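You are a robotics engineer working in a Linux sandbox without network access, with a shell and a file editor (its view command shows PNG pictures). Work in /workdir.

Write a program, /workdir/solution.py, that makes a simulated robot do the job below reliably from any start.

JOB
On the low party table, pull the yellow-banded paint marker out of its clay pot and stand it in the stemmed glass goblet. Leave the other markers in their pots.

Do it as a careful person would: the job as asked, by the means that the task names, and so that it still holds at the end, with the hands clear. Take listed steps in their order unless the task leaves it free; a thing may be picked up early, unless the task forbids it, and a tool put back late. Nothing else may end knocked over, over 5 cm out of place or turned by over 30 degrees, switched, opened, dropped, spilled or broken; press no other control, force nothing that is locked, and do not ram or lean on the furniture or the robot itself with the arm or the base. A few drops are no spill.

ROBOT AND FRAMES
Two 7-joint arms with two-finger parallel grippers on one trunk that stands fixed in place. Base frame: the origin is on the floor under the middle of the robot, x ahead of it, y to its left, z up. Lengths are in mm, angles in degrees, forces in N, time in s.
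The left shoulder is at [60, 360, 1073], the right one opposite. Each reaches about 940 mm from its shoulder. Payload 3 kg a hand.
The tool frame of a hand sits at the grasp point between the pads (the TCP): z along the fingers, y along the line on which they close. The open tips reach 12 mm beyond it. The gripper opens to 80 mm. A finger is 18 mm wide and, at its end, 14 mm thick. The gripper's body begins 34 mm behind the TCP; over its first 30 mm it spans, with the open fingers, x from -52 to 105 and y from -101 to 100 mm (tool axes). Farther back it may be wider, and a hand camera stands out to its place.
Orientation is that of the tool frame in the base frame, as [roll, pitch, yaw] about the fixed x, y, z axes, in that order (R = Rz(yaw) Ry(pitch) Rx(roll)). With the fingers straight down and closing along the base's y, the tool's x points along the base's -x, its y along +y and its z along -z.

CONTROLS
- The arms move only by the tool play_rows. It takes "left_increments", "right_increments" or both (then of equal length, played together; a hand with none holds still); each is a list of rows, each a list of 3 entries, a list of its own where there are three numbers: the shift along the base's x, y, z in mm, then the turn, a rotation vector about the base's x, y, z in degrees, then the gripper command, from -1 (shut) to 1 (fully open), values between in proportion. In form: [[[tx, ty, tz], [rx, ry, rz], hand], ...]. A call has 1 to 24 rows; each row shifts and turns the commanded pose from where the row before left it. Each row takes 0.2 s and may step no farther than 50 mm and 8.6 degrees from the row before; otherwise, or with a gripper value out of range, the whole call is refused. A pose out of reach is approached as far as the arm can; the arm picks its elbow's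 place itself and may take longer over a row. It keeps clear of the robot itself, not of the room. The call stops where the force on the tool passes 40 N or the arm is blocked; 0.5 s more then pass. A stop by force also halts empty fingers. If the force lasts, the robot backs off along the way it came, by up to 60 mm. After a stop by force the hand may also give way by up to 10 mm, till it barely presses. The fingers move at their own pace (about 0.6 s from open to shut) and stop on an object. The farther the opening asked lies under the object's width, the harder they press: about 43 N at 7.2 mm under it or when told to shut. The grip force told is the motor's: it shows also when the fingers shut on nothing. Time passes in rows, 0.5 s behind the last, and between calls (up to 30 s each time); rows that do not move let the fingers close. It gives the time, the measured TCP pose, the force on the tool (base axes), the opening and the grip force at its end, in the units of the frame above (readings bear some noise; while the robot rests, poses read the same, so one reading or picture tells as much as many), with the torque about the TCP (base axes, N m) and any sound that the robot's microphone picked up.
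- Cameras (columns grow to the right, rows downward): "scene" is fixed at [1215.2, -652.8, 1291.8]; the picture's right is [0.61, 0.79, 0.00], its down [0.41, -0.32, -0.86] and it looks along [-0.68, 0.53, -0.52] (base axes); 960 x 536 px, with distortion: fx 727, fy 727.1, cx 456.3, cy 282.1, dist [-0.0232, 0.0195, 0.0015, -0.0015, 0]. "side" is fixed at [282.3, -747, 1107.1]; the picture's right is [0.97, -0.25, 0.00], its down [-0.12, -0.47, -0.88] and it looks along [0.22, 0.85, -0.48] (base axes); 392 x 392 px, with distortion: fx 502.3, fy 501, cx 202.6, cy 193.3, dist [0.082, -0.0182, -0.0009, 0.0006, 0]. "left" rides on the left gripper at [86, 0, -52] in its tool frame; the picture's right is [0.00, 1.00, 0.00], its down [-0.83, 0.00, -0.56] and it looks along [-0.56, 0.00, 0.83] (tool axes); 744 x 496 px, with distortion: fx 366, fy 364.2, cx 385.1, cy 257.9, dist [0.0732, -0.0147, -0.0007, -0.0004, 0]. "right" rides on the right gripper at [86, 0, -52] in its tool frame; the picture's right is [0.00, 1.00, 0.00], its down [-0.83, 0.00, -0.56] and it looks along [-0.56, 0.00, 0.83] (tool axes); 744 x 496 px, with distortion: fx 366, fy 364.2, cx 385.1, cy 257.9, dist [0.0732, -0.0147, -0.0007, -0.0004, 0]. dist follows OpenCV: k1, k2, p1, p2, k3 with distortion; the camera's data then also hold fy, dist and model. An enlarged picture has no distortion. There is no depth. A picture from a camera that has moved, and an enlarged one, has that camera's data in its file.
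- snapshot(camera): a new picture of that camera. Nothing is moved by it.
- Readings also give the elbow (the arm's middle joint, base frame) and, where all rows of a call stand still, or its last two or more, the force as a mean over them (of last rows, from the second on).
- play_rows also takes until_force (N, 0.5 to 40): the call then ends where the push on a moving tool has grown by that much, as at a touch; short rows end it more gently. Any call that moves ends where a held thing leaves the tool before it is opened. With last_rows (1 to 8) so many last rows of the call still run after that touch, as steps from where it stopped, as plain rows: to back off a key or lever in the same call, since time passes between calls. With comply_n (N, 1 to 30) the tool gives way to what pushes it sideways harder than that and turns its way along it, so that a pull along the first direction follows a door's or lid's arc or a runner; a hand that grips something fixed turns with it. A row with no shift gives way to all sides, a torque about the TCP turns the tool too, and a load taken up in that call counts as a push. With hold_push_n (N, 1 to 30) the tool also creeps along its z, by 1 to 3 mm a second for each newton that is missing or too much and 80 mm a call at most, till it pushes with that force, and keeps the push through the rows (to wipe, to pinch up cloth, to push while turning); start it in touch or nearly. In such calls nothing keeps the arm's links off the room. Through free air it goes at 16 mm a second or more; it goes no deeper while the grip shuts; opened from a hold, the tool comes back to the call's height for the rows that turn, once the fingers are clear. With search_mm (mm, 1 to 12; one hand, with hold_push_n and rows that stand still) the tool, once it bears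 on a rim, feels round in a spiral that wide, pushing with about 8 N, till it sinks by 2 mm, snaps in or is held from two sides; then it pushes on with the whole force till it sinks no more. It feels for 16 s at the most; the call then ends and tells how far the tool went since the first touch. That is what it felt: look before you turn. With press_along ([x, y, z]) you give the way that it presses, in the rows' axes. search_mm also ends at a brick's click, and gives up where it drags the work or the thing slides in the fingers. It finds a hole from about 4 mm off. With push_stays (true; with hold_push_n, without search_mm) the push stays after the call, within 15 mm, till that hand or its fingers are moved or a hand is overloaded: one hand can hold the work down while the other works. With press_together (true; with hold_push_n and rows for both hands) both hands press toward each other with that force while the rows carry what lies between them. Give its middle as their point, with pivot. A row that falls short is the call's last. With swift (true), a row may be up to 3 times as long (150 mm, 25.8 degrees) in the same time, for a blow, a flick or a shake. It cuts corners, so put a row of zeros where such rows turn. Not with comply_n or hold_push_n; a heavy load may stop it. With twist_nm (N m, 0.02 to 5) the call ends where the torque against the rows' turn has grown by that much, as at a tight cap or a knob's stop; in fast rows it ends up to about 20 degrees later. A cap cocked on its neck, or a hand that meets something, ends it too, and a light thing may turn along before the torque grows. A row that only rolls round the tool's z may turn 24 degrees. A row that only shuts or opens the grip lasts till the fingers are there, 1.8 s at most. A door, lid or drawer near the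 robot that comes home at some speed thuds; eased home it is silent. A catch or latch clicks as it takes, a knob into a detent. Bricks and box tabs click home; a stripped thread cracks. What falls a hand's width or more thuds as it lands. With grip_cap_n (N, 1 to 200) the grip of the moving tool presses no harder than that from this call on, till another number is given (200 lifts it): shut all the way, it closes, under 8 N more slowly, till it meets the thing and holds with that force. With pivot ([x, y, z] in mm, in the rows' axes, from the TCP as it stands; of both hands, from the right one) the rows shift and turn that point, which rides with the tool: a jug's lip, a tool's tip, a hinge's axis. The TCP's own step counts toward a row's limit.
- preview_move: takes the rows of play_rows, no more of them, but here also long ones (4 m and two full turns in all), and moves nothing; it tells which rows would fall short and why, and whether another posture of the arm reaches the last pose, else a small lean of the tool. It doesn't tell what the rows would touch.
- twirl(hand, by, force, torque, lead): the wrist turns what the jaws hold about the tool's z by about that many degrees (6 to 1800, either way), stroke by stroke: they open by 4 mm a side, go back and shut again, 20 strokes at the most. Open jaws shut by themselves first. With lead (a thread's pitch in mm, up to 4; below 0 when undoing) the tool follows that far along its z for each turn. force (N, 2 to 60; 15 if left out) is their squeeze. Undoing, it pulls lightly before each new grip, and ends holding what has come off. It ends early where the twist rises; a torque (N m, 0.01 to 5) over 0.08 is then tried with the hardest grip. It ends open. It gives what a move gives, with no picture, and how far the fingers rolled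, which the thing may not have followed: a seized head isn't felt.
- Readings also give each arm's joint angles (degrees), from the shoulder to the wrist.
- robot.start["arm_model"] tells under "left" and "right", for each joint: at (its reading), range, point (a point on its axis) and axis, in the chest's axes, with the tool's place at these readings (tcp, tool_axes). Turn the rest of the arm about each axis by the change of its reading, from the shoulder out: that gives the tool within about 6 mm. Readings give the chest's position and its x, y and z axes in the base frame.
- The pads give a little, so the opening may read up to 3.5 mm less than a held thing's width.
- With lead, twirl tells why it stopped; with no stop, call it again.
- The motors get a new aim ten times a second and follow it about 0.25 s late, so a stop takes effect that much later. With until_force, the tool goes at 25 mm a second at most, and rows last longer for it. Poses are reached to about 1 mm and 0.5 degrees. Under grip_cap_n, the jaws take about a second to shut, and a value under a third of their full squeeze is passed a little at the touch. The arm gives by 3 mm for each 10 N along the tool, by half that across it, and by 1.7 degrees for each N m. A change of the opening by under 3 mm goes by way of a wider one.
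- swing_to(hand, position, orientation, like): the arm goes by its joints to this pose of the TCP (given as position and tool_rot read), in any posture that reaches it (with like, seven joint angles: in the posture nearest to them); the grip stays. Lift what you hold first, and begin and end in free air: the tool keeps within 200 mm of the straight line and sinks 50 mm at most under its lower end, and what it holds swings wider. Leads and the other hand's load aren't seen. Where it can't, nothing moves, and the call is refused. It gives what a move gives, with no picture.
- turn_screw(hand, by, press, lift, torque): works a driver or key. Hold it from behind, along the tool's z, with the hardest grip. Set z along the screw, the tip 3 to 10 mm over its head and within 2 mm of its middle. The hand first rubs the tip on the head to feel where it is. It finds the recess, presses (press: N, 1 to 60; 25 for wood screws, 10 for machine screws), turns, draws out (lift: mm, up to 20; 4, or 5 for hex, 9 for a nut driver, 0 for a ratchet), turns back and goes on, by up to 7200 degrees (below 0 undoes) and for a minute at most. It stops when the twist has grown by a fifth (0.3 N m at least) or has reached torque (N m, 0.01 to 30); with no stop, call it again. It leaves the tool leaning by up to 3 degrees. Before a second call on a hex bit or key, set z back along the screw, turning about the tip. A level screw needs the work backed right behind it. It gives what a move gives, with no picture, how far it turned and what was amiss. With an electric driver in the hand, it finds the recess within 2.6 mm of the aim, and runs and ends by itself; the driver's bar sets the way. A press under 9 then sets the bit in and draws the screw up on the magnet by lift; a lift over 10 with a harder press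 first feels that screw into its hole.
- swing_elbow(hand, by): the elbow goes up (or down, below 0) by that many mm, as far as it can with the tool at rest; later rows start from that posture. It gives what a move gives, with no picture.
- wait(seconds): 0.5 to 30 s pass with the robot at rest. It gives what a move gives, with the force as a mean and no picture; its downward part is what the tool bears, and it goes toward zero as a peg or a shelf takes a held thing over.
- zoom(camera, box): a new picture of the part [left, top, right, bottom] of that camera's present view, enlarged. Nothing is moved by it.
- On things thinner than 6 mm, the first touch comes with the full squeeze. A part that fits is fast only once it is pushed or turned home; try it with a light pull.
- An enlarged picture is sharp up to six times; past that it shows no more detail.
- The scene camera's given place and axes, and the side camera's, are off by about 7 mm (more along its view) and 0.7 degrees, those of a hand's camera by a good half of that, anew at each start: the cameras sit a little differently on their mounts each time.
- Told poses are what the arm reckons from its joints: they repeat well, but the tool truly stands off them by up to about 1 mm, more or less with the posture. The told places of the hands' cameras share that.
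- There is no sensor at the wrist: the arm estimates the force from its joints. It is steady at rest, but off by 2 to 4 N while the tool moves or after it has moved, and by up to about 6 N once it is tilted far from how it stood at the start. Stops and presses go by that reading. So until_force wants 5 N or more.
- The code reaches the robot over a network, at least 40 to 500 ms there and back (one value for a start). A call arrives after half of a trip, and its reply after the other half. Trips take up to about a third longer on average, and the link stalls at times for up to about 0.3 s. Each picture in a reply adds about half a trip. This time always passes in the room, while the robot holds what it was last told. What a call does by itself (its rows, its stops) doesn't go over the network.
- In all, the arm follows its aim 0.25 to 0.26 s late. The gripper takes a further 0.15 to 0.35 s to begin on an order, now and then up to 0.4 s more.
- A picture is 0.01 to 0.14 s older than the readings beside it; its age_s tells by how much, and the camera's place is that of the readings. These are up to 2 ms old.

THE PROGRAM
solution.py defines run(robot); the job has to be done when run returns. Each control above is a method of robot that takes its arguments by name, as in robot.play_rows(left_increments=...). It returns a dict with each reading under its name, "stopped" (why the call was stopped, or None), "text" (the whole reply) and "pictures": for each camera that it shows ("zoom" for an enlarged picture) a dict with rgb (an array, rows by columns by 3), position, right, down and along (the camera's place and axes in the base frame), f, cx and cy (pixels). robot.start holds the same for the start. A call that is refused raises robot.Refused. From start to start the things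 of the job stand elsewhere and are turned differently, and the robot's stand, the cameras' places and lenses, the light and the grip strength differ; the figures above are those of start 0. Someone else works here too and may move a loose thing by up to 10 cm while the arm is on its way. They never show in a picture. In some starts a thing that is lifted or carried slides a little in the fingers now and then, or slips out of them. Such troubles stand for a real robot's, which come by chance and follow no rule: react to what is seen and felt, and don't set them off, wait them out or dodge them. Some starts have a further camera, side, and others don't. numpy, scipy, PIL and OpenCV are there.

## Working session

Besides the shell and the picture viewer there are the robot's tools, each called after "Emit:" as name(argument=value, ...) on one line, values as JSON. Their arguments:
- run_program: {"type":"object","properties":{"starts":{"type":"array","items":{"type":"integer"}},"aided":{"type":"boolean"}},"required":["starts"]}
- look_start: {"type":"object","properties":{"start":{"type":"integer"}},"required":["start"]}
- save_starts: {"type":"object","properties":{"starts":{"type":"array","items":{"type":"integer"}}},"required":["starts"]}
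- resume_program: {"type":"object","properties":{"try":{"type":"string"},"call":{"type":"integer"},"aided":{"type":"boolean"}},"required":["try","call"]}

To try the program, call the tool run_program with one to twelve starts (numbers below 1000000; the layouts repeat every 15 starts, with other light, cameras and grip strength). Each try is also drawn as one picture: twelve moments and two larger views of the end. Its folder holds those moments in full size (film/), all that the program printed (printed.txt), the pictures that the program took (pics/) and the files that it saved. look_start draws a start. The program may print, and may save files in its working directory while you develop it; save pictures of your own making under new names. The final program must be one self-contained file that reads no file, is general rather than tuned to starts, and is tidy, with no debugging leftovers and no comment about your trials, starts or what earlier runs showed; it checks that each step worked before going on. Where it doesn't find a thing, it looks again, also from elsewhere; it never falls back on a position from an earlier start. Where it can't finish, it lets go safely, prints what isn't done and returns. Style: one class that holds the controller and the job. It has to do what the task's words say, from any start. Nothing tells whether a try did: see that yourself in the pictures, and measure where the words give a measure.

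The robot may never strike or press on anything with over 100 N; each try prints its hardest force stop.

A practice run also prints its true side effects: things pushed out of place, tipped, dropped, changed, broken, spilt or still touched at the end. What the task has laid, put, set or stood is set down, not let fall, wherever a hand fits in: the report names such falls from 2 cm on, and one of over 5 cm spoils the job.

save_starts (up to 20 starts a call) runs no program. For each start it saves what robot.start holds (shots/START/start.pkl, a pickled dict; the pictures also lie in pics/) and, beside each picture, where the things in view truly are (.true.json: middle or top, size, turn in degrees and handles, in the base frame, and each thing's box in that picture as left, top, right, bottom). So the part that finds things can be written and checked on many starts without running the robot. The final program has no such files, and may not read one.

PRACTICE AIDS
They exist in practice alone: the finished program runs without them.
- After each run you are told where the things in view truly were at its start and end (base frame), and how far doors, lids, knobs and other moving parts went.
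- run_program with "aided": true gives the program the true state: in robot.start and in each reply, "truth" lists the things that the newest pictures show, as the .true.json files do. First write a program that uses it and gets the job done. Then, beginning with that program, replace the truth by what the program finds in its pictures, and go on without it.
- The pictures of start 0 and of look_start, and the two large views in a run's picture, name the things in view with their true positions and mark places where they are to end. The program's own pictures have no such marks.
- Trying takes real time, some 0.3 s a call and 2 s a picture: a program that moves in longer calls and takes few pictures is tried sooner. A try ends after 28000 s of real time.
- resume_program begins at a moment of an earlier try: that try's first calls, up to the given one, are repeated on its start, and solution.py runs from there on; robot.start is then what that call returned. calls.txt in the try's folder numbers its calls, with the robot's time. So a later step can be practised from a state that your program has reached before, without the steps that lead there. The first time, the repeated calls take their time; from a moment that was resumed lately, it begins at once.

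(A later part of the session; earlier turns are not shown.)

View /workdir/dev/sc0.png

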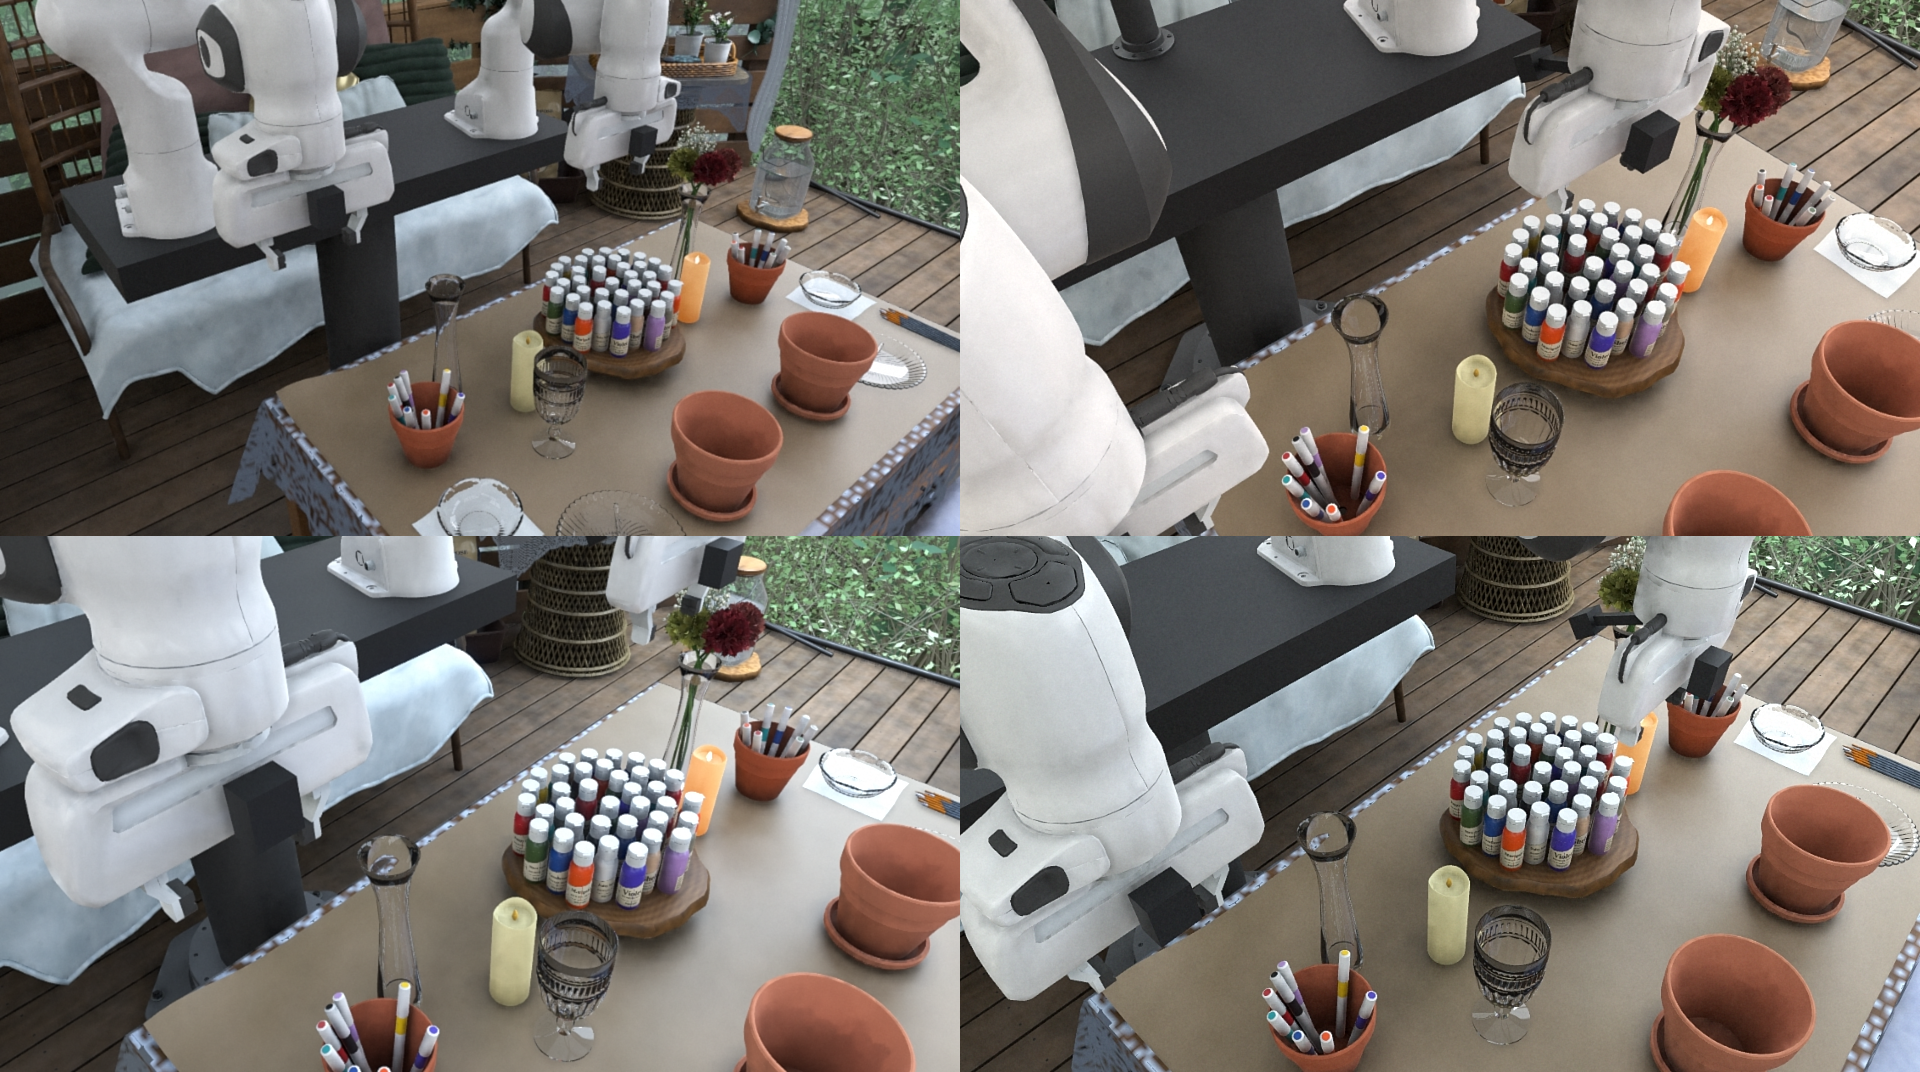

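View /workdir/dev/sc1.png

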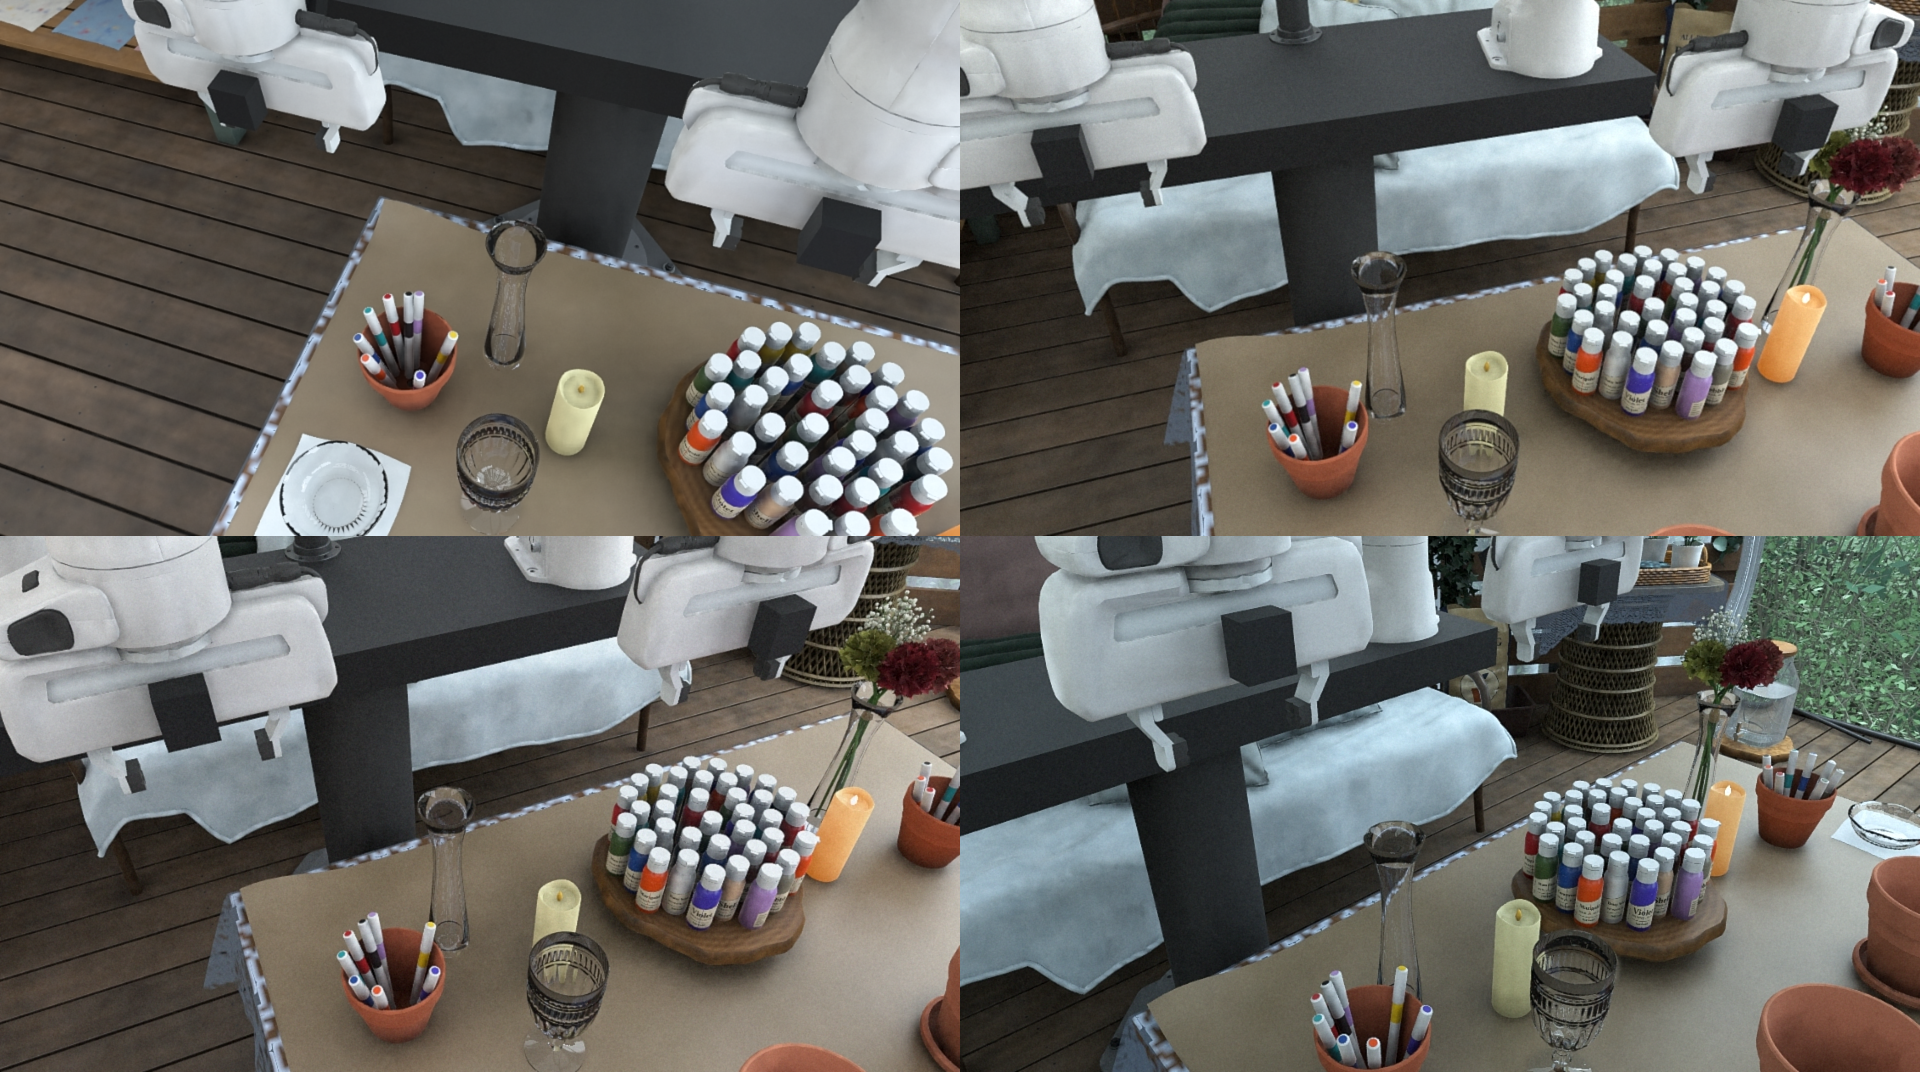

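View /workdir/dev/sc2.png

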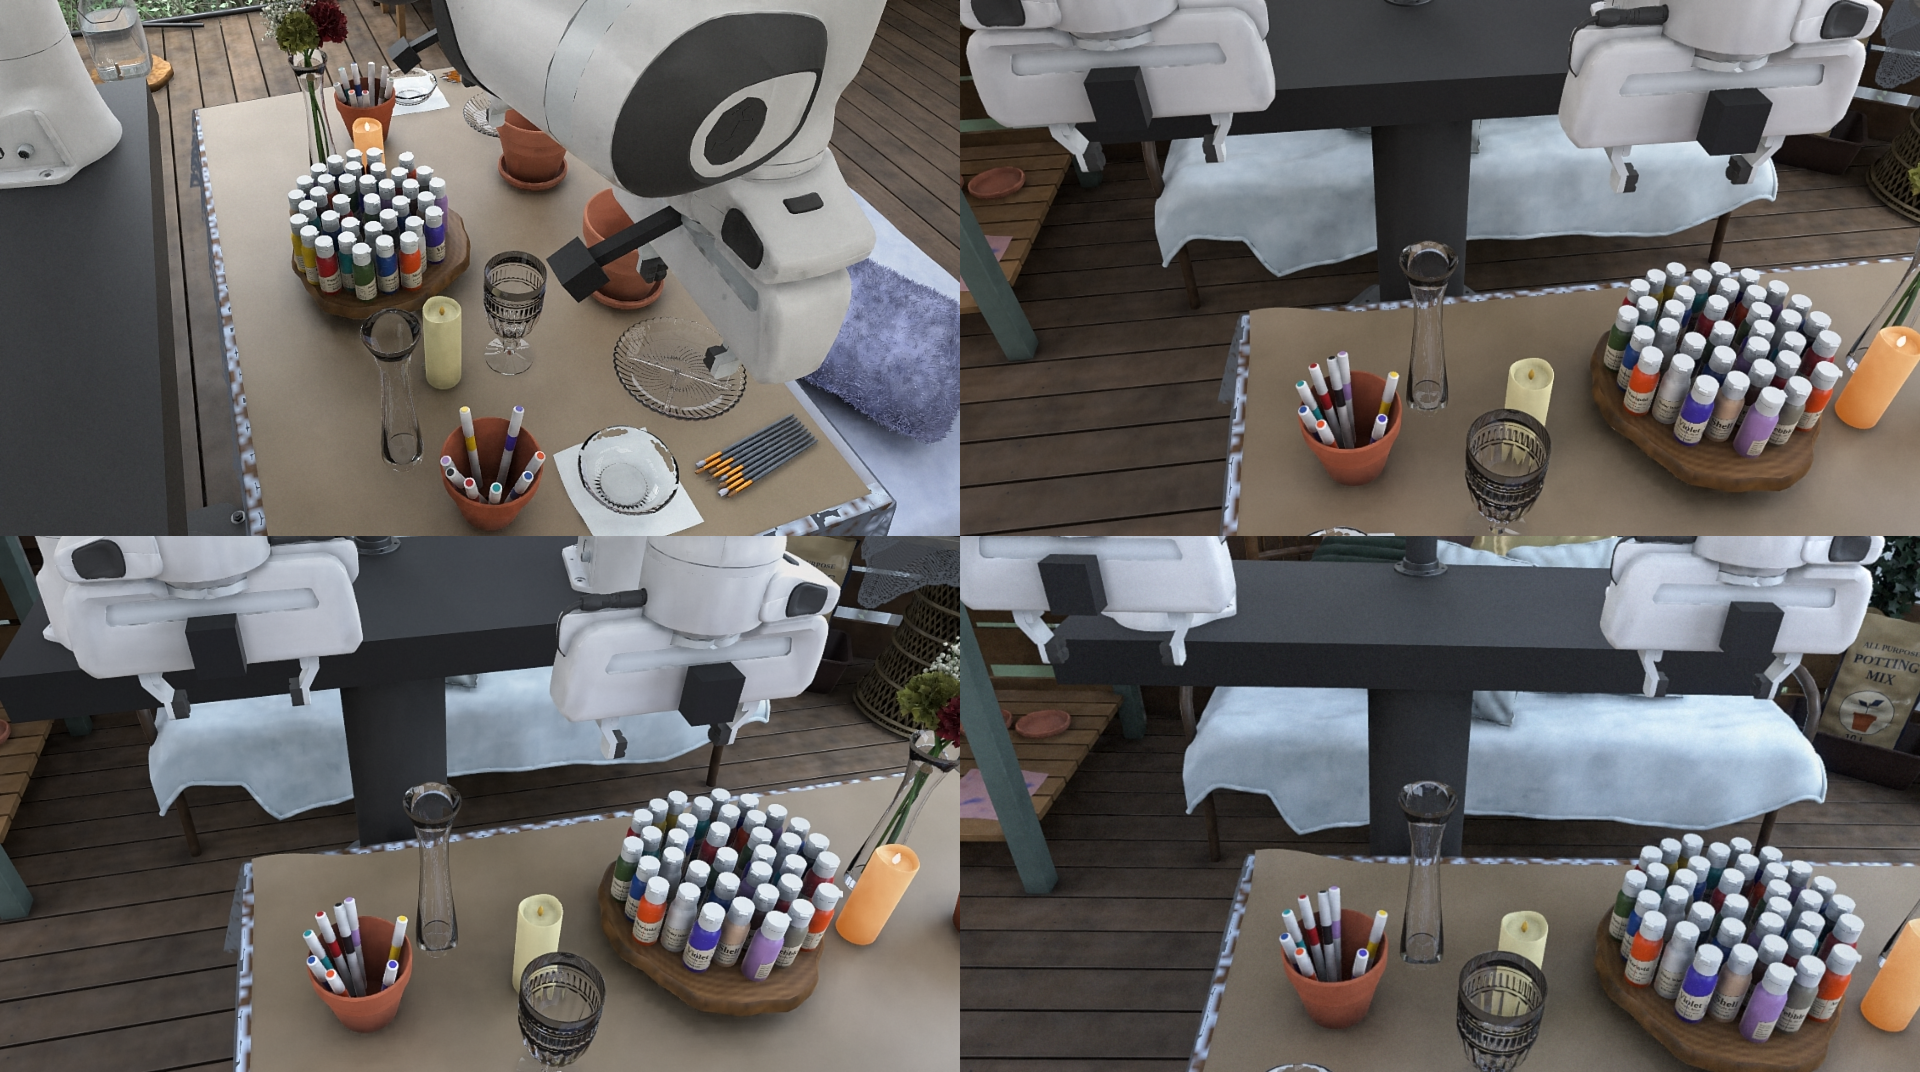

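```bash
cd /workdir; cat > dev/lib.py <<'EOF'
import pickle,json,glob,cv2,numpy as np
def load(s): return pickle.load(open(f'/workdir/shots/{s}/start.pkl','rb'))
def Rc(p): return np.array([p['right'],p['down'],p['along']],float)
def K(p): return np.array([[p['f'],0,p['cx']],[0,p.get('fy',p['f']),p['cy']],[0,0,1.]])
def D(p): return np.array(p.get('dist',np.zeros(5)),float)
def ray(p,uv):
    n=cv2.undistortPoints(np.array(uv,float).reshape(-1,1,2),K(p),D(p)).reshape(-1,2)
    d=np.c_[n,np.ones(len(n))]@Rc(p)
    return d/np.linalg.norm(d,axis=1,keepdims=True)
def proj(p,X):
    X=(np.array(X,float).reshape(-1,3)-p['position'])@Rc(p).T
    return cv2.projectPoints(X,np.zeros(3),np.zeros(3),K(p),D(p))[0].reshape(-1,2)
def tri(os_,ds):
    A=np.zeros((3,3));b=np.zeros(3)
    for o,d in zip(os_,ds):
        M=np.eye(3)-np.outer(d,d);A+=M;b+=M@o
    X=np.linalg.solve(A,b)
    return X,[np.linalg.norm(np.cross(X-o,d)) for o,d in zip(os_,ds)]
def truth(s):
    th={}
    for f in glob.glob(f'/workdir/shots/{s}/pics/*.true.json'):
        for t in json.load(open(f))['things']:
            if t['name']!='flip lid': th[t['name']]=t
    return th
EOF
cd dev; python3 -c "
from lib import *
obs={0:(444,286),1:(400,316),2:(388,322),4:(515,246),5:(418,268),6:(446,268),8:(390,333),9:(467,261),10:(432,265),11:(467,262)}
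O=[];Dd=[]
for s,uv in obs.items():
    p=load(s)['pictures']['scene'];m=np.array(truth(s)['yellow-banded paint marker']['centre'])
    O.append(p['position']-[m[0],m[1],0]);Dd.append(ray(p,uv)[0])
print(tri(O,Dd))
for s in range(15):
    t=truth(s); print(s,np.array(t['glass goblet']['centre'])-t['yellow-banded paint marker']['centre'])
"
```

```text
(array([-66.7586128 ,  63.81632182, 657.59952575]), [np.float64(15.370066757241773), np.float64(7.615831775059657), np.float64(8.653168872609246), np.float64(3.5622813171446537), np.float64(7.882051189986626), np.float64(5.512557613158433), np.float64(8.822949866852213), np.float64(2.4338887104499403), np.float64(4.259516716296315), np.float64(6.409975373728302)])
0 [126. 143.  16.]
1 [113. 169.  16.]
2 [110. 166.  16.]
3 [138. 140.  16.]
4 [130. 109.  16.]
5 [147. 115.  16.]
6 [129. 121.  16.]
7 [130. 131.  16.]
8 [122. 179.  16.]
9 [132. 118.  16.]
10 [145. 158.  16.]
11 [131. 135.  16.]
12 [115. 156.  16.]
13 [131. 145.  16.]
14 [108. 127.  16.]
```

```bash
cd /workdir; cat > solution.py <<'EOF'
import numpy as np, pickle
from scipy.spatial.transform import Rotation as Rot

def tool(yaw, tilt):
    "camera side points along yaw; tilt raises the camera side"
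    R0=Rot.from_euler('xyz',[180,0,yaw],degrees=True)
    return R0*Rot.from_euler('y',tilt,degrees=True)

class X:
    def __init__(s,robot):
        s.r=robot; s.last=robot.start; s.log=[]
        s.grip={'left':1,'right':1}
    def pose(s,h):
        return np.array(s.last[h+'_position']),Rot.from_euler('xyz',s.last[h+'_tool_rot'],degrees=True)
    def move(s,h,p,R=None,step=45,**kw):
        p0,R0=s.pose(h)
        if R is None: R=R0
        d=np.array(p)-p0; rv=(R*R0.inv()).as_rotvec(degrees=True)
        n=int(max(1,np.ceil(np.linalg.norm(d)/step),np.ceil(np.linalg.norm(rv)/8)))
        rows=[[(d/n).tolist(),(rv/n).tolist(),s.grip[h]]]*n
        while rows:
            s.last=s.r.play_rows(**{h+'_increments':rows[:24]},**kw); rows=rows[24:]
        p1,R1=s.pose(h)
        print(h,'to',np.round(p,1),'err',np.round(p1-p,1),np.round((R1*R.inv()).as_rotvec(degrees=True),1),s.last['stopped'],list(s.last.get('pictures',{})),s.last[h+'_joint angles'],s.last['time_s'])
    def snap(s,c,tag=''):
        r=s.r.snapshot(camera=c); s.log.append((tag,c,dict(s.last),r)); return r

def run(robot):
    x=X(robot)
    T={t['name']:t for t in robot.start['truth']} if isinstance(robot.start['truth'],list) else robot.start['truth']
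    m=np.array(T['yellow-banded paint marker']['centre']); g=np.array(T['glass goblet']['centre'])
    x.move('left',[520,400,900])
    print(x.last['text'])
    x.move('right',[520,-100,900],tool(180,0)); r=x.snap('right'); print(r['text'], list(r))
    x.move('right',[450,-50,880],tool(180,34)); x.snap('right')
    x.move('right',[560,-150,880],tool(180,34)); x.snap('right')
    x.move('right',[600,50,880],tool(180,34)); x.snap('right')
    x.move('right',[g[0]+60,g[1],720],tool(180,34)); x.snap('right')
    z=robot.zoom(camera='right',box=[260,170,510,340]); print(z['text'],{k:v for k,v in z['pictures']['zoom'].items() if k!='rgb'},z['pictures']['zoom']['rgb'].shape); x.log.append(('z','zoom',dict(x.last),z))
    x.move('right',[m[0]+60,m[1],760],tool(180,34)); x.snap('right')
    x.move('right',[520,-150,800],tool(180,0)); x.snap('right')
    x.move('right',[520,-150,800],tool(270,0)); x.snap('right')
    x.move('right',[520,-150,800],tool(0,0)); x.snap('right'); x.snap('scene');x.snap('side')
    x.move('right',[520,-150,800],tool(270,0))
    x.move('right',[520,-150,800],tool(180,0));x.snap('side')
    pickle.dump(x.log,open('log.pkl','wb'))
EOF
python3 -c "
from solution import *
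print(tool(180,0).as_matrix().round(2)); R=tool(180,34).as_matrix(); print(R.round(2), R@[-0.56,0,0.83])"
```

```text
[[-1.  0.  0.]
 [ 0.  1.  0.]
 [ 0.  0. -1.]]
[[-0.83  0.   -0.56]
 [ 0.    1.    0.  ]
 [ 0.56  0.   -0.83]] [ 1.30930750e-04  1.22601630e-16 -1.00124921e+00]
```

Emit:
run_program(starts=[0], aided=true)

```text
start 0: the program ran to its end; ended at 26 s after 25 calls; force stops 0; side effects: none; picture: runs/002_start0/film.png
truly, at the start (base frame, mm): yellow-banded paint marker middle [461.0, -115.0, 474.0], turned 89.0 degrees; glass goblet middle [587.0, 28.0, 490.0], turned -29.0 degrees; flip lid middle [473.0, 207.0, 548.0], turned to -0.0 degrees (shut 0.0, open 150.0); flip lid middle [525.0, 253.0, 548.0], turned to -0.0 degrees (shut 0.0, open 150.0); flip lid middle [490.0, 239.0, 548.0], turned to -0.0 degrees (shut 0.0, open 150.0); flip lid middle [437.0, 211.0, 548.0], turned to -0.0 degrees (shut 0.0, open 150.0); flip lid middle [524.0, 291.0, 548.0], turned to -0.0 degrees (shut 0.0, open 150.0); flip lid middle [457.0, 268.0, 548.0], turned to -0.0 degrees (shut 0.0, open 150.0); flip lid middle [429.0, 247.0, 548.0], turned to -0.0 degrees (shut 0.0, open 150.0); flip lid middle [483.0, 294.0, 548.0], turned to -0.0 degrees (shut 0.0, open 150.0); flip lid middle [400.0, 205.0, 548.0], turned to -0.0 degrees (shut 0.0, open 150.0); flip lid middle [551.0, 319.0, 548.0], turned to -0.0 degrees (shut 0.0, open 150.0); flip lid middle [510.0, 330.0, 548.0], turned to -0.0 degrees (shut 0.0, open 150.0); flip lid middle [386.0, 235.0, 548.0], turned to -0.0 degrees (shut 0.0, open 150.0); flip lid middle [398.0, 267.0, 548.0], turned to -0.0 degrees (shut 0.0, open 150.0); flip lid middle [442.0, 313.0,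 548.0], turned to -0.0 degrees (shut 0.0, open 150.0)
truly, at the end (base frame, mm): yellow-banded paint marker middle [461.0, -115.0, 474.0], turned 89.0 degrees; glass goblet middle [587.0, 28.0, 490.0], turned -29.0 degrees; carnation posy middle [408.0, 593.0, 603.0], turned 90.0 degrees; purple-banded paint marker middle [505.0, -129.0, 474.0], turned 91.0 degrees; orange-banded paint marker middle [504.0, -177.0, 475.0], turned 89.0 degrees; blue-banded paint marker middle [487.0, -191.0, 474.0], turned 88.0 degrees; teal-banded paint marker middle [461.0, -193.0, 474.0], turned 91.0 degrees; red-banded paint marker middle [442.0, -181.0, 474.0], turned 91.0 degrees; black-banded paint marker middle [440.0, -165.0, 472.0], turned 94.0 degrees; pink-banded paint marker middle [430.0, -157.0, 474.0], turned 90.0 degrees; glass bud vase middle [386.0, -49.0, 526.0], turned 90.0 degrees; flip lid middle [523.0, 403.0, 548.0], turned to -0.0 degrees (shut 0.0, open 150.0); medium clay pot middle [471.0, -154.0, 453.0], turned 126.0 degrees; flip lid middle [501.0, 366.0, 548.0], turned to -0.0 degrees (shut 0.0, open 150.0); flip lid middle [540.0, 357.0, 548.0], turned to -0.0 degrees (shut 0.0, open 150.0); flip lid middle [471.0, 390.0, 548.0], turned to -0.0 degrees (shut 0.0, open 150.0)
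truly, parts that move: flip lid turns from 0 (shut) to 150 (open) degrees: -0 at the start, -0 to -0 on the way, -0 at the end; flip lid turns from 0 (shut) to 150 (open) degrees: -0 at the start, -0 to -0 on the way, -0 at the end; flip lid turns from 0 (shut) to 150 (open) degrees: -0 at the start, -0 to -0 on the way, -0 at the end; flip lid turns from 0 (shut) to 150 (open) degrees: -0 at the start, -0 to -0 on the way, -0 at the end; flip lid turns from 0 (shut) to 150 (open) degrees: -0 at the start, -0 to -0 on the way, -0 at the end; flip lid turns from 0 (shut) to 150 (open) degrees: -0 at the start, -0 to -0 on the way, -0 at the end; flip lid turns from 0 (shut) to 150 (open) degrees: -0 at the start, -0 to -0 on the way, -0 at the end; flip lid turns from 0 (shut) to 150 (open) degrees: -0 at the start, -0 to -0 on the way, -0 at the end
  0.  -0.1] None [] [2.9, 2.4, -7.9, 144.8, 0.9, 32.7, -5.9] 1.8
time_s: 1.8
left_position: [519.6, 400.6, 900.2]
left_tool_rot: [-179.8, 0.1, 179.9]
left_ft_force: [-0.6, -0.3, -0.2]
left_ft_torque: [0.13, -0.08, -0.06]
left_finger_gap: 80.0
left_grip_force: 0.0
left_joint angles: [2.9, 2.4, -7.9, 144.8, 0.9, 32.7, -5.9]
left_elbow: [154.9, 366.8, 1385.0]
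right_position: [544.0, -347.9, 896.7]
right_tool_rot: [-180.0, 0.1, 180.0]
right_ft_force: [0.2, -0.4, -0.2]
right_ft_torque: [0.15, 0.0, 0.08]
right_finger_gap: 80.0
right_grip_force: 0.1
right_joint angles: [2.4, 6.0, -1.0, 140.5, 0.2, 33.4, 1.3]
right_elbow: [175.1, -357.0, 1379.1]
left joints allow a turn about the tool's z of: [200.0, -120.0]
chest position: [0.0, -0.0, 1073.1]
chest axes: [[1.0, 0.0001, -0.0001], [-0.0001, 1.0, 0.0001], [0.0001, -0.0001, 1.0]]
right to [ 520 -100  900] err [ 0.2  0.3 -0.2] [-0.2 -0.1 -0.1] None [] [19.3, 12.0, 10.1, 131.5, -3.8, 36.8, 32.3] 3.5
taken ['stopped', 'text', 'taken', 'truth', 'pictures']
right to [450 -50 880] err [ 0.5  0.1 -0.2] [ 0.3 -0.2  0.2] None [] [17.4, 24.2, 15.8, 115.4, 12.4, 70.4, 26.0] 5.3
right to [ 560 -150  880] err [-0.9 -0.5  0.2] [ 0.2  0.3 -0.3] None [] [10.5, 32.4, 9.6, 100.5, 6.4, 79.9, 17.5] 6.7
right to [600  50 880] err [1.  0.1 0. ] [-0.2  0.1  0.2] None [] [24.7, 59.1, 13.3, 54.7, 6.9, 95.8, 33.4] 8.3
right to [647.  28. 720.] err [-16.2   5.4  51.2] [ 0.1 -0.1 -0.1] None [] [26.3, 83.5, 12.1, 25.2, 4.8, 101.0, 30.6] 9.8
2.94 times; it has an f, cx and cy of its own {'position': array([586.8,  32.2, 861.2]), 'right': array([2.e-04, 1.e+00, 2.e-03]), 'down': array([ 1.0e+00, -2.0e-04,  6.1e-03]), 'along': array([ 0.0061,  0.002 , -1.    ]), 'f': 1076.0, 'cx': 372.1, 'cy': 258.5, 'age_s': 0.041} (500, 744, 3)
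right to [ 521. -115.  760.] err [-0.9 -0.2 -0.7] [ 0.2 -0.2 -0.1] None [] [13.2, 42.2, 11.3, 105.4, 6.2, 64.2, 19.5] 12.0
right to [ 520 -150  800] err [ 0.5 -0.1 -0.1] [-0.2 -0.1 -0. ] None [] [19.8, 22.8, 4.1, 135.4, -4.9, 21.8, 28.1] 13.6
right to [ 520 -150  800] err [ 0.4  0.3 -0.1] [-0.4 -0.1  0.2] None [] [0.9, 24.8, 20.9, 134.4, -22.6, 24.0, -49.3] 16.6
right to [ 520 -150  800] err [ 0.3  0.7 -0.1] [-0.2  0.  -0.3] None [] [-17.1, 29.8, 37.3, 132.9, -39.5, 28.5, -127.3] 19.6
right to [ 520 -150  800] err [ 0.7 -0.7  0. ] [ 0.5 -0.1 -0.4] None [] [0.1, 24.7, 21.4, 134.8, -21.7, 23.2, -49.9] 22.8
right to [ 520 -150  800] err [-0.4 -0.5 -0.5] [-0.1  0.6  0.2] None [] [19.5, 22.9, 4.4, 135.1, -4.0, 22.7, 27.1] 25.8
```

```bash
cd /workdir/runs/002_start0; ls . pics film; cat calls.txt | cut -c1-200 | head -8; python3 -c "
import pickle,cv2,numpy as np
L=pickle.load(open('log.pkl','rb'))
ims=[list(r['pictures'].values())[0]['rgb'][:496,:,::-1] for t,c,l,r in L if c in('right','zoom')]
print(len(ims))
cv2.imwrite('/workdir/dev/a.png',np.vstack([np.hstack(ims[0:2]),np.hstack(ims[2:4])]))
cv2.imwrite('/workdir/dev/b.png',np.vstack([np.hstack(ims[4:6]),np.hstack(ims[6:8])]))
th={}
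for t,c,l,r in L:
    for q in r['truth']:
        if q['name']!='flip lid': th[q['name']]=q
for q in th.values(): print({k:v for k,v in q.items() if k!='box'})
"
```

```text
.:
calls.txt
film
film.png
log.pkl
pics
printed.txt
solution.py

film:
00_0s.png
01_5s.png
02_5s.png
03_12s.png
04_12s.png
05_20s.png
06_20s.png
07_20s.png
08_20s.png
09_26s.png
10_26s.png
11_26s.png

pics:
000_left.json
000_left.png
000_right.json
000_right.png
000_scene.json
000_scene.png
000_side.json
000_side.png
003_right.json
003_right.png
006_right.json
006_right.png
008_right.json
008_right.png
010_right.json
010_right.png
012_right.json
012_right.png
013_zoom.json
013_zoom.png
016_right.json
016_right.png
018_right.json
018_right.png
020_right.json
020_right.png
023_right.json
023_right.png
024_scene.json
024_scene.png
025_side.json
025_side.png
029_side.json
029_side.png
1 1.8 s play_rows
2 3.5 s play_rows
3 3.6 s snapshot
4 5.3 s play_rows
5 5.3 s snapshot
6 6.7 s play_rows
7 6.8 s snapshot
8 8.3 s play_rows
10
{'name': 'yellow-banded paint marker', 'centre': [461.0, -115.0, 474.0], 'size': [13.0, 11.0, 136.0], 'yaw': 89.0, 'tilt': 14, 'foot_top_z': [407.0, 542.0]}
{'name': 'glass goblet', 'centre': [587.0, 28.0, 490.0], 'size': [85.0, 85.0, 179.0], 'yaw': -29.0, 'tilt': 0, 'foot_top_z': [400.0, 579.0]}
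{'name': 'carnation posy', 'centre': [408.0, 593.0, 603.0], 'size': [128.0, 131.0, 378.0], 'yaw': 90.0, 'tilt': 0, 'foot_top_z': [414.0, 792.0]}
{'name': 'flameless candle', 'centre': [478.0, 60.0, 473.0], 'size': [52.0, 51.0, 147.0], 'yaw': -120.0, 'tilt': 0, 'foot_top_z': [400.0, 547.0]}
{'name': 'purple-banded paint marker', 'centre': [505.0, -129.0, 474.0], 'size': [13.0, 11.0, 136.0], 'yaw': 91.0, 'tilt': 14, 'foot_top_z': [407.0, 542.0]}
{'name': 'orange-banded paint marker', 'centre': [504.0, -177.0, 475.0], 'size': [13.0, 11.0, 136.0], 'yaw': 89.0, 'tilt': 14, 'foot_top_z': [407.0, 543.0]}
{'name': 'blue-banded paint marker', 'centre': [487.0, -191.0, 474.0], 'size': [13.0, 11.0, 136.0], 'yaw': 88.0, 'tilt': 14, 'foot_top_z': [406.0, 542.0]}
{'name': 'glass bud vase', 'centre': [386.0, -49.0, 526.0], 'size': [66.0, 63.0, 253.0], 'yaw': 90.0, 'tilt': 0, 'foot_top_z': [400.0, 653.0]}
{'name': 'teal-banded paint marker', 'centre': [461.0, -193.0, 474.0], 'size': [13.0, 11.0, 136.0], 'yaw': 91.0, 'tilt': 14, 'foot_top_z': [407.0, 542.0]}
{'name': 'pink-banded paint marker', 'centre': [430.0, -157.0, 474.0], 'size': [13.0, 11.0, 136.0], 'yaw': 90.0, 'tilt': 14, 'foot_top_z': [407.0, 542.0]}
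{'name': 'black-banded paint marker', 'centre': [440.0, -165.0, 472.0], 'size': [13.0, 11.0, 136.0], 'yaw': 94.0, 'tilt': 22, 'foot_top_z': [407.0, 538.0]}
{'name': 'red-banded paint marker', 'centre': [442.0, -181.0, 474.0], 'size': [13.0, 11.0, 136.0], 'yaw': 91.0, 'tilt': 14, 'foot_top_z': [406.0, 542.0]}
{'name': 'medium clay pot', 'centre': [471.0, -154.0, 453.0], 'size': [121.0, 121.0, 107.0], 'yaw': 126.0, 'tilt': 0, 'foot_top_z': [400.0, 507.0]}
```

View /workdir/dev/a.png

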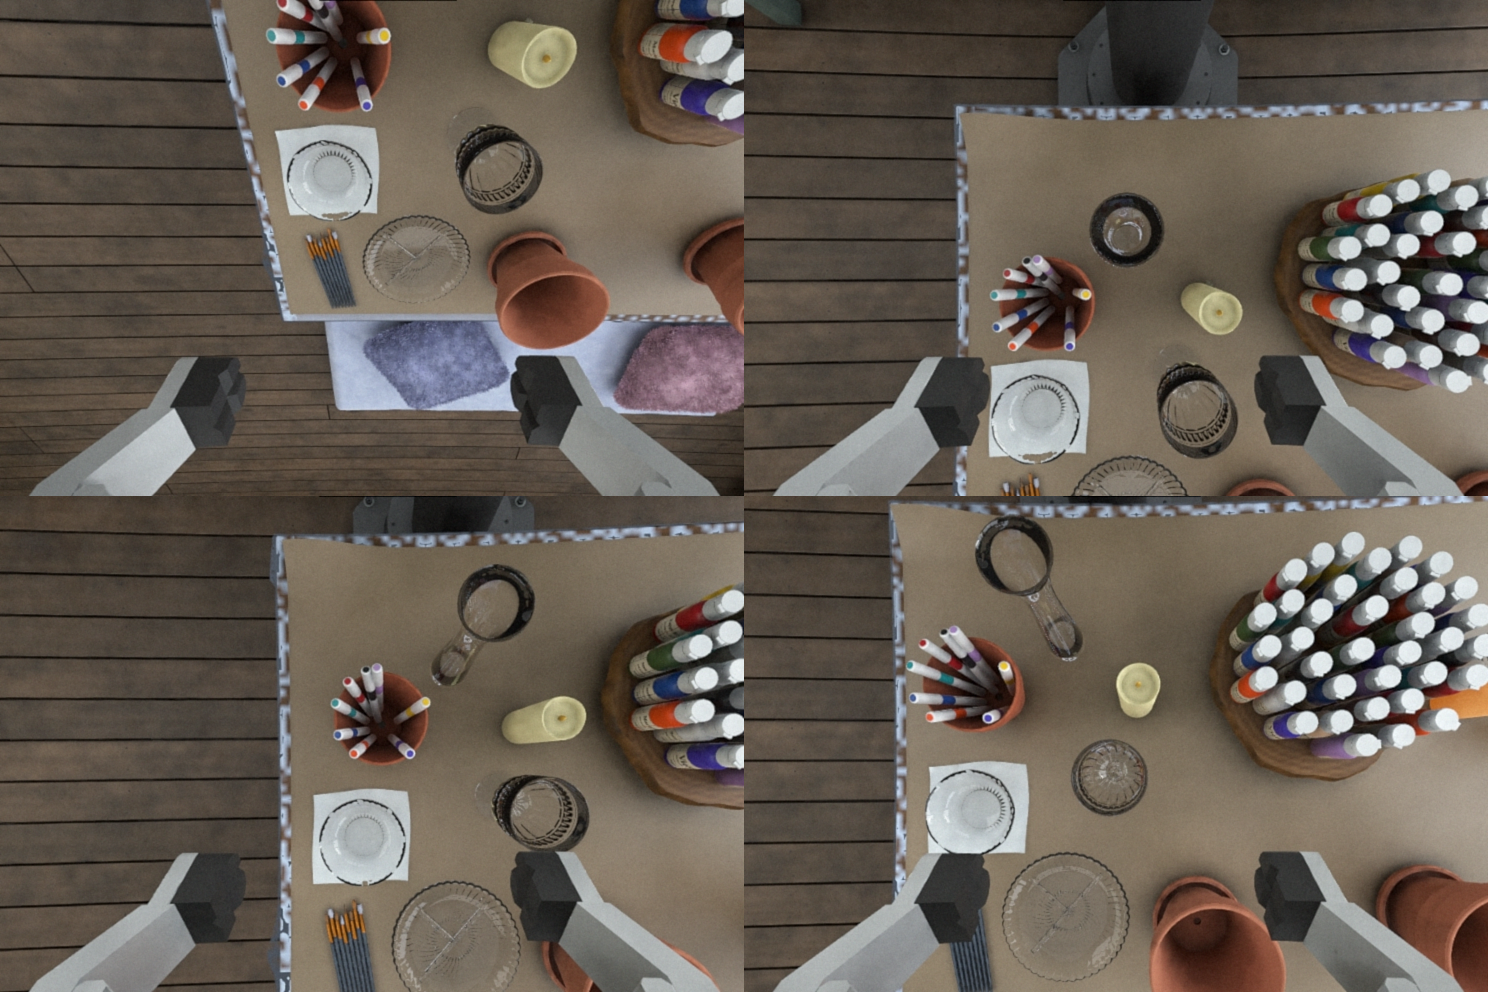

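View /workdir/dev/b.png

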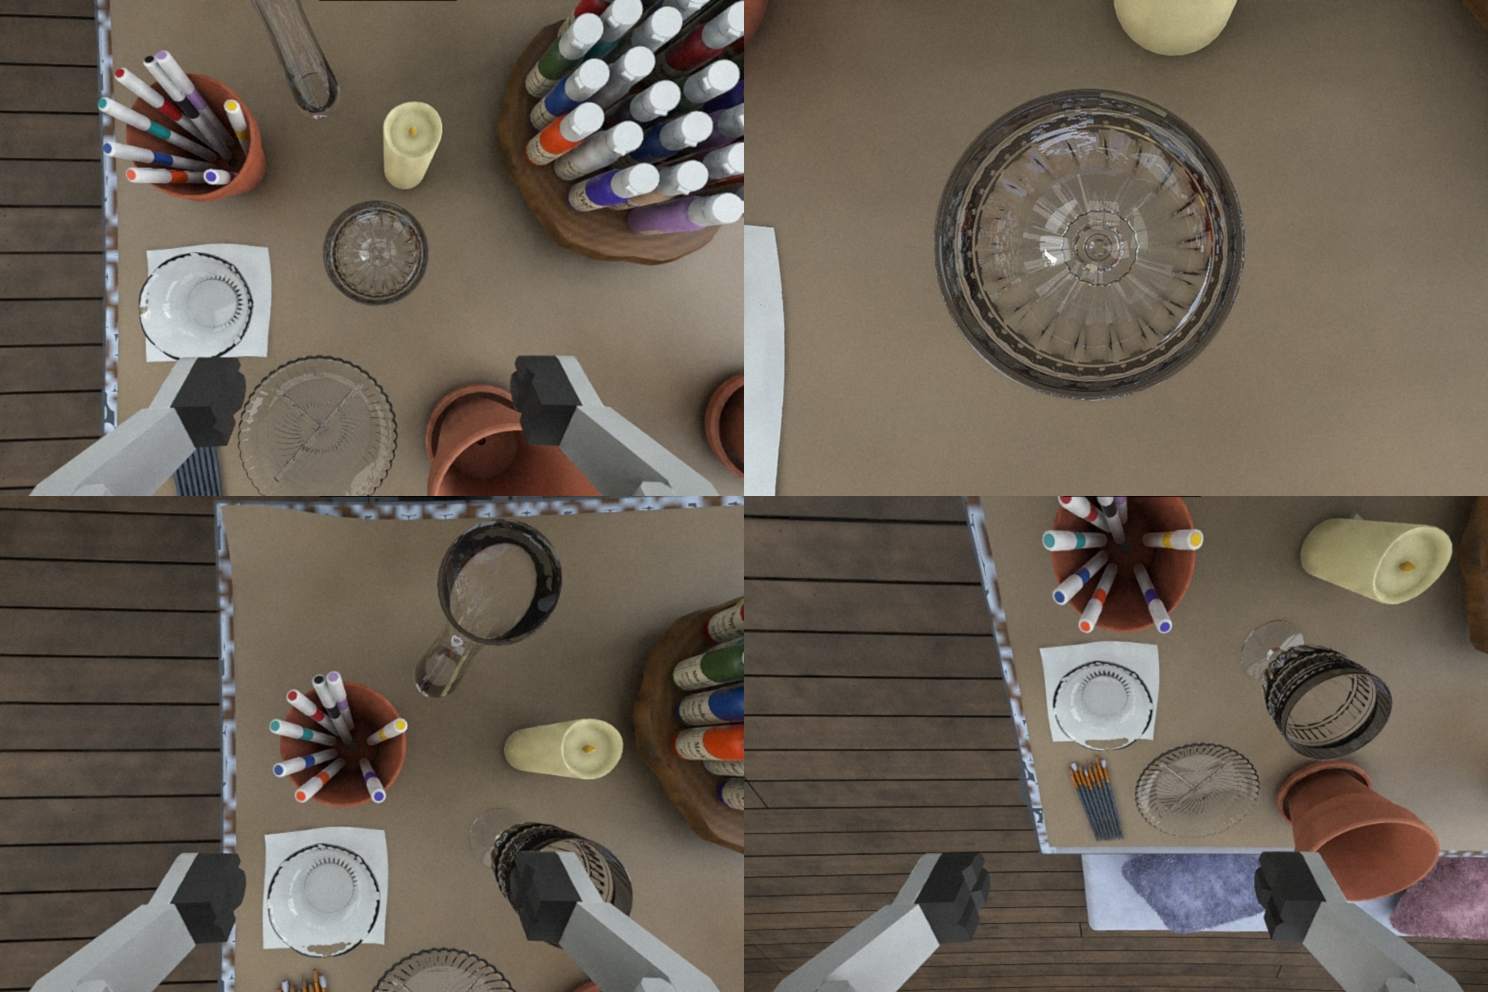

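```bash
cd /workdir/runs/002_start0; python3 -c "
import cv2,numpy as np
a=cv2.imread('pics/024_scene.png')[:500,250:650];b=cv2.imread('pics/025_side.png');c=cv2.imread('pics/029_side.png')
o=np.hstack([cv2.resize(a,None,fx=1.568,fy=1.568),cv2.resize(b,None,fx=2,fy=2),cv2.resize(c,None,fx=2,fy=2)[:,250:]])
cv2.imwrite('/workdir/dev/a.png',o)"
```

```text
(no output)
```

View /workdir/dev/a.png

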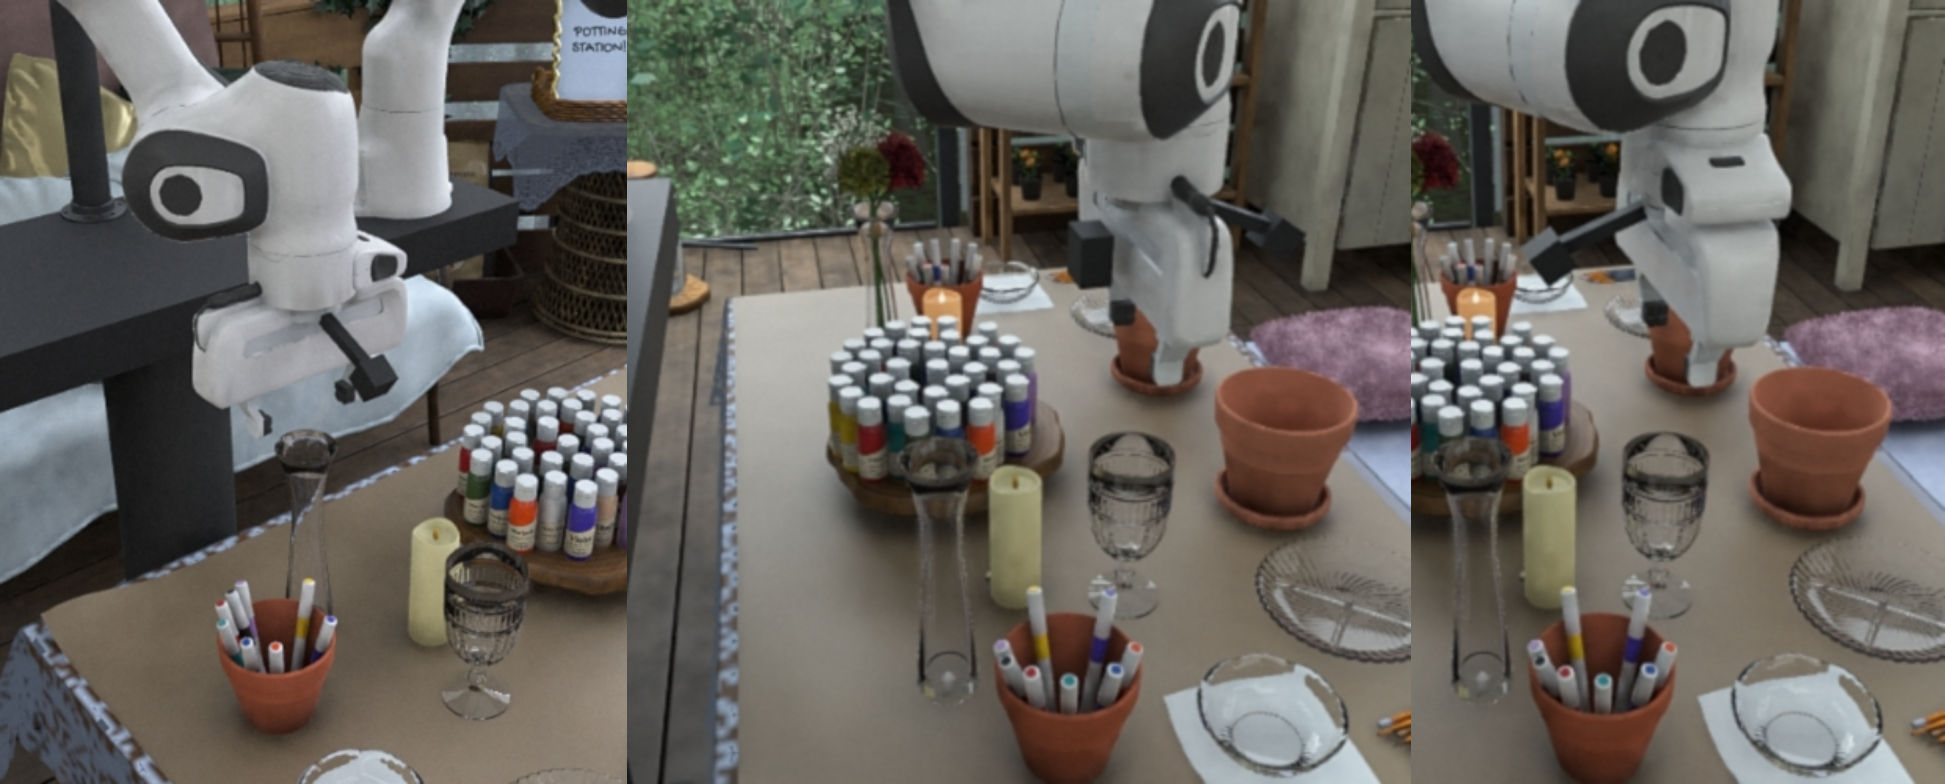

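```bash
cd /workdir; python3 - <<'EOF'
s=open('solution.py').read()
s=s[:s.index("    x.move('left',[520,400,900])")]
open('dev/base.py','w').write(s)
s+='''
    x.move('left',[480,330,950],tool(90,-56))
    def zoom(c,X,half,tag):
        p=x.cams[c]
        v=np.array([p['right'],p['down'],p['along']])@(np.array(X)-p['position'])
        u=p['f']*v[:2]/v[2]+[p['cx'],p['cy']]; h=half*p['f']/v[2]
        z=robot.zoom(camera=c,box=[int(u[0]-h),int(u[1]-h),int(u[0]+h),int(u[1]+h)]); x.log.append((tag,'zoom',dict(x.last),z))
    x.cams=dict(robot.start['pictures'])
    x.move('right',[480,-150,850],tool(180,0))
    x.cams['left']=x.snap('left')['pictures']['left']
    for yaw in (180,225,270,315):
        x.move('right',[480,-150,850],tool(yaw,0))
        zoom('left',[480,-150,950],150,'h')
    x.grip['right']=-0.3
    x.move('right',[480,-150,850],tool(270,0))
    zoom('left',[480,-150,870],70,'f')
    x.move('right',[480,-350,950],tool(180,0))
    zoom('side',g,110,'g'); zoom('side',[386,-49,526],140,'v')
    x.move('left',[g[0],g[1]+180,730],tool(90,-36))
    x.cams['left']=x.snap('left')['pictures']['left']
    zoom('left',g,110,'g')
    pickle.dump(x.log,open('log.pkl','wb'))
'''
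open('solution.py','w').write(s)
EOF
```

```text
(no output)
```

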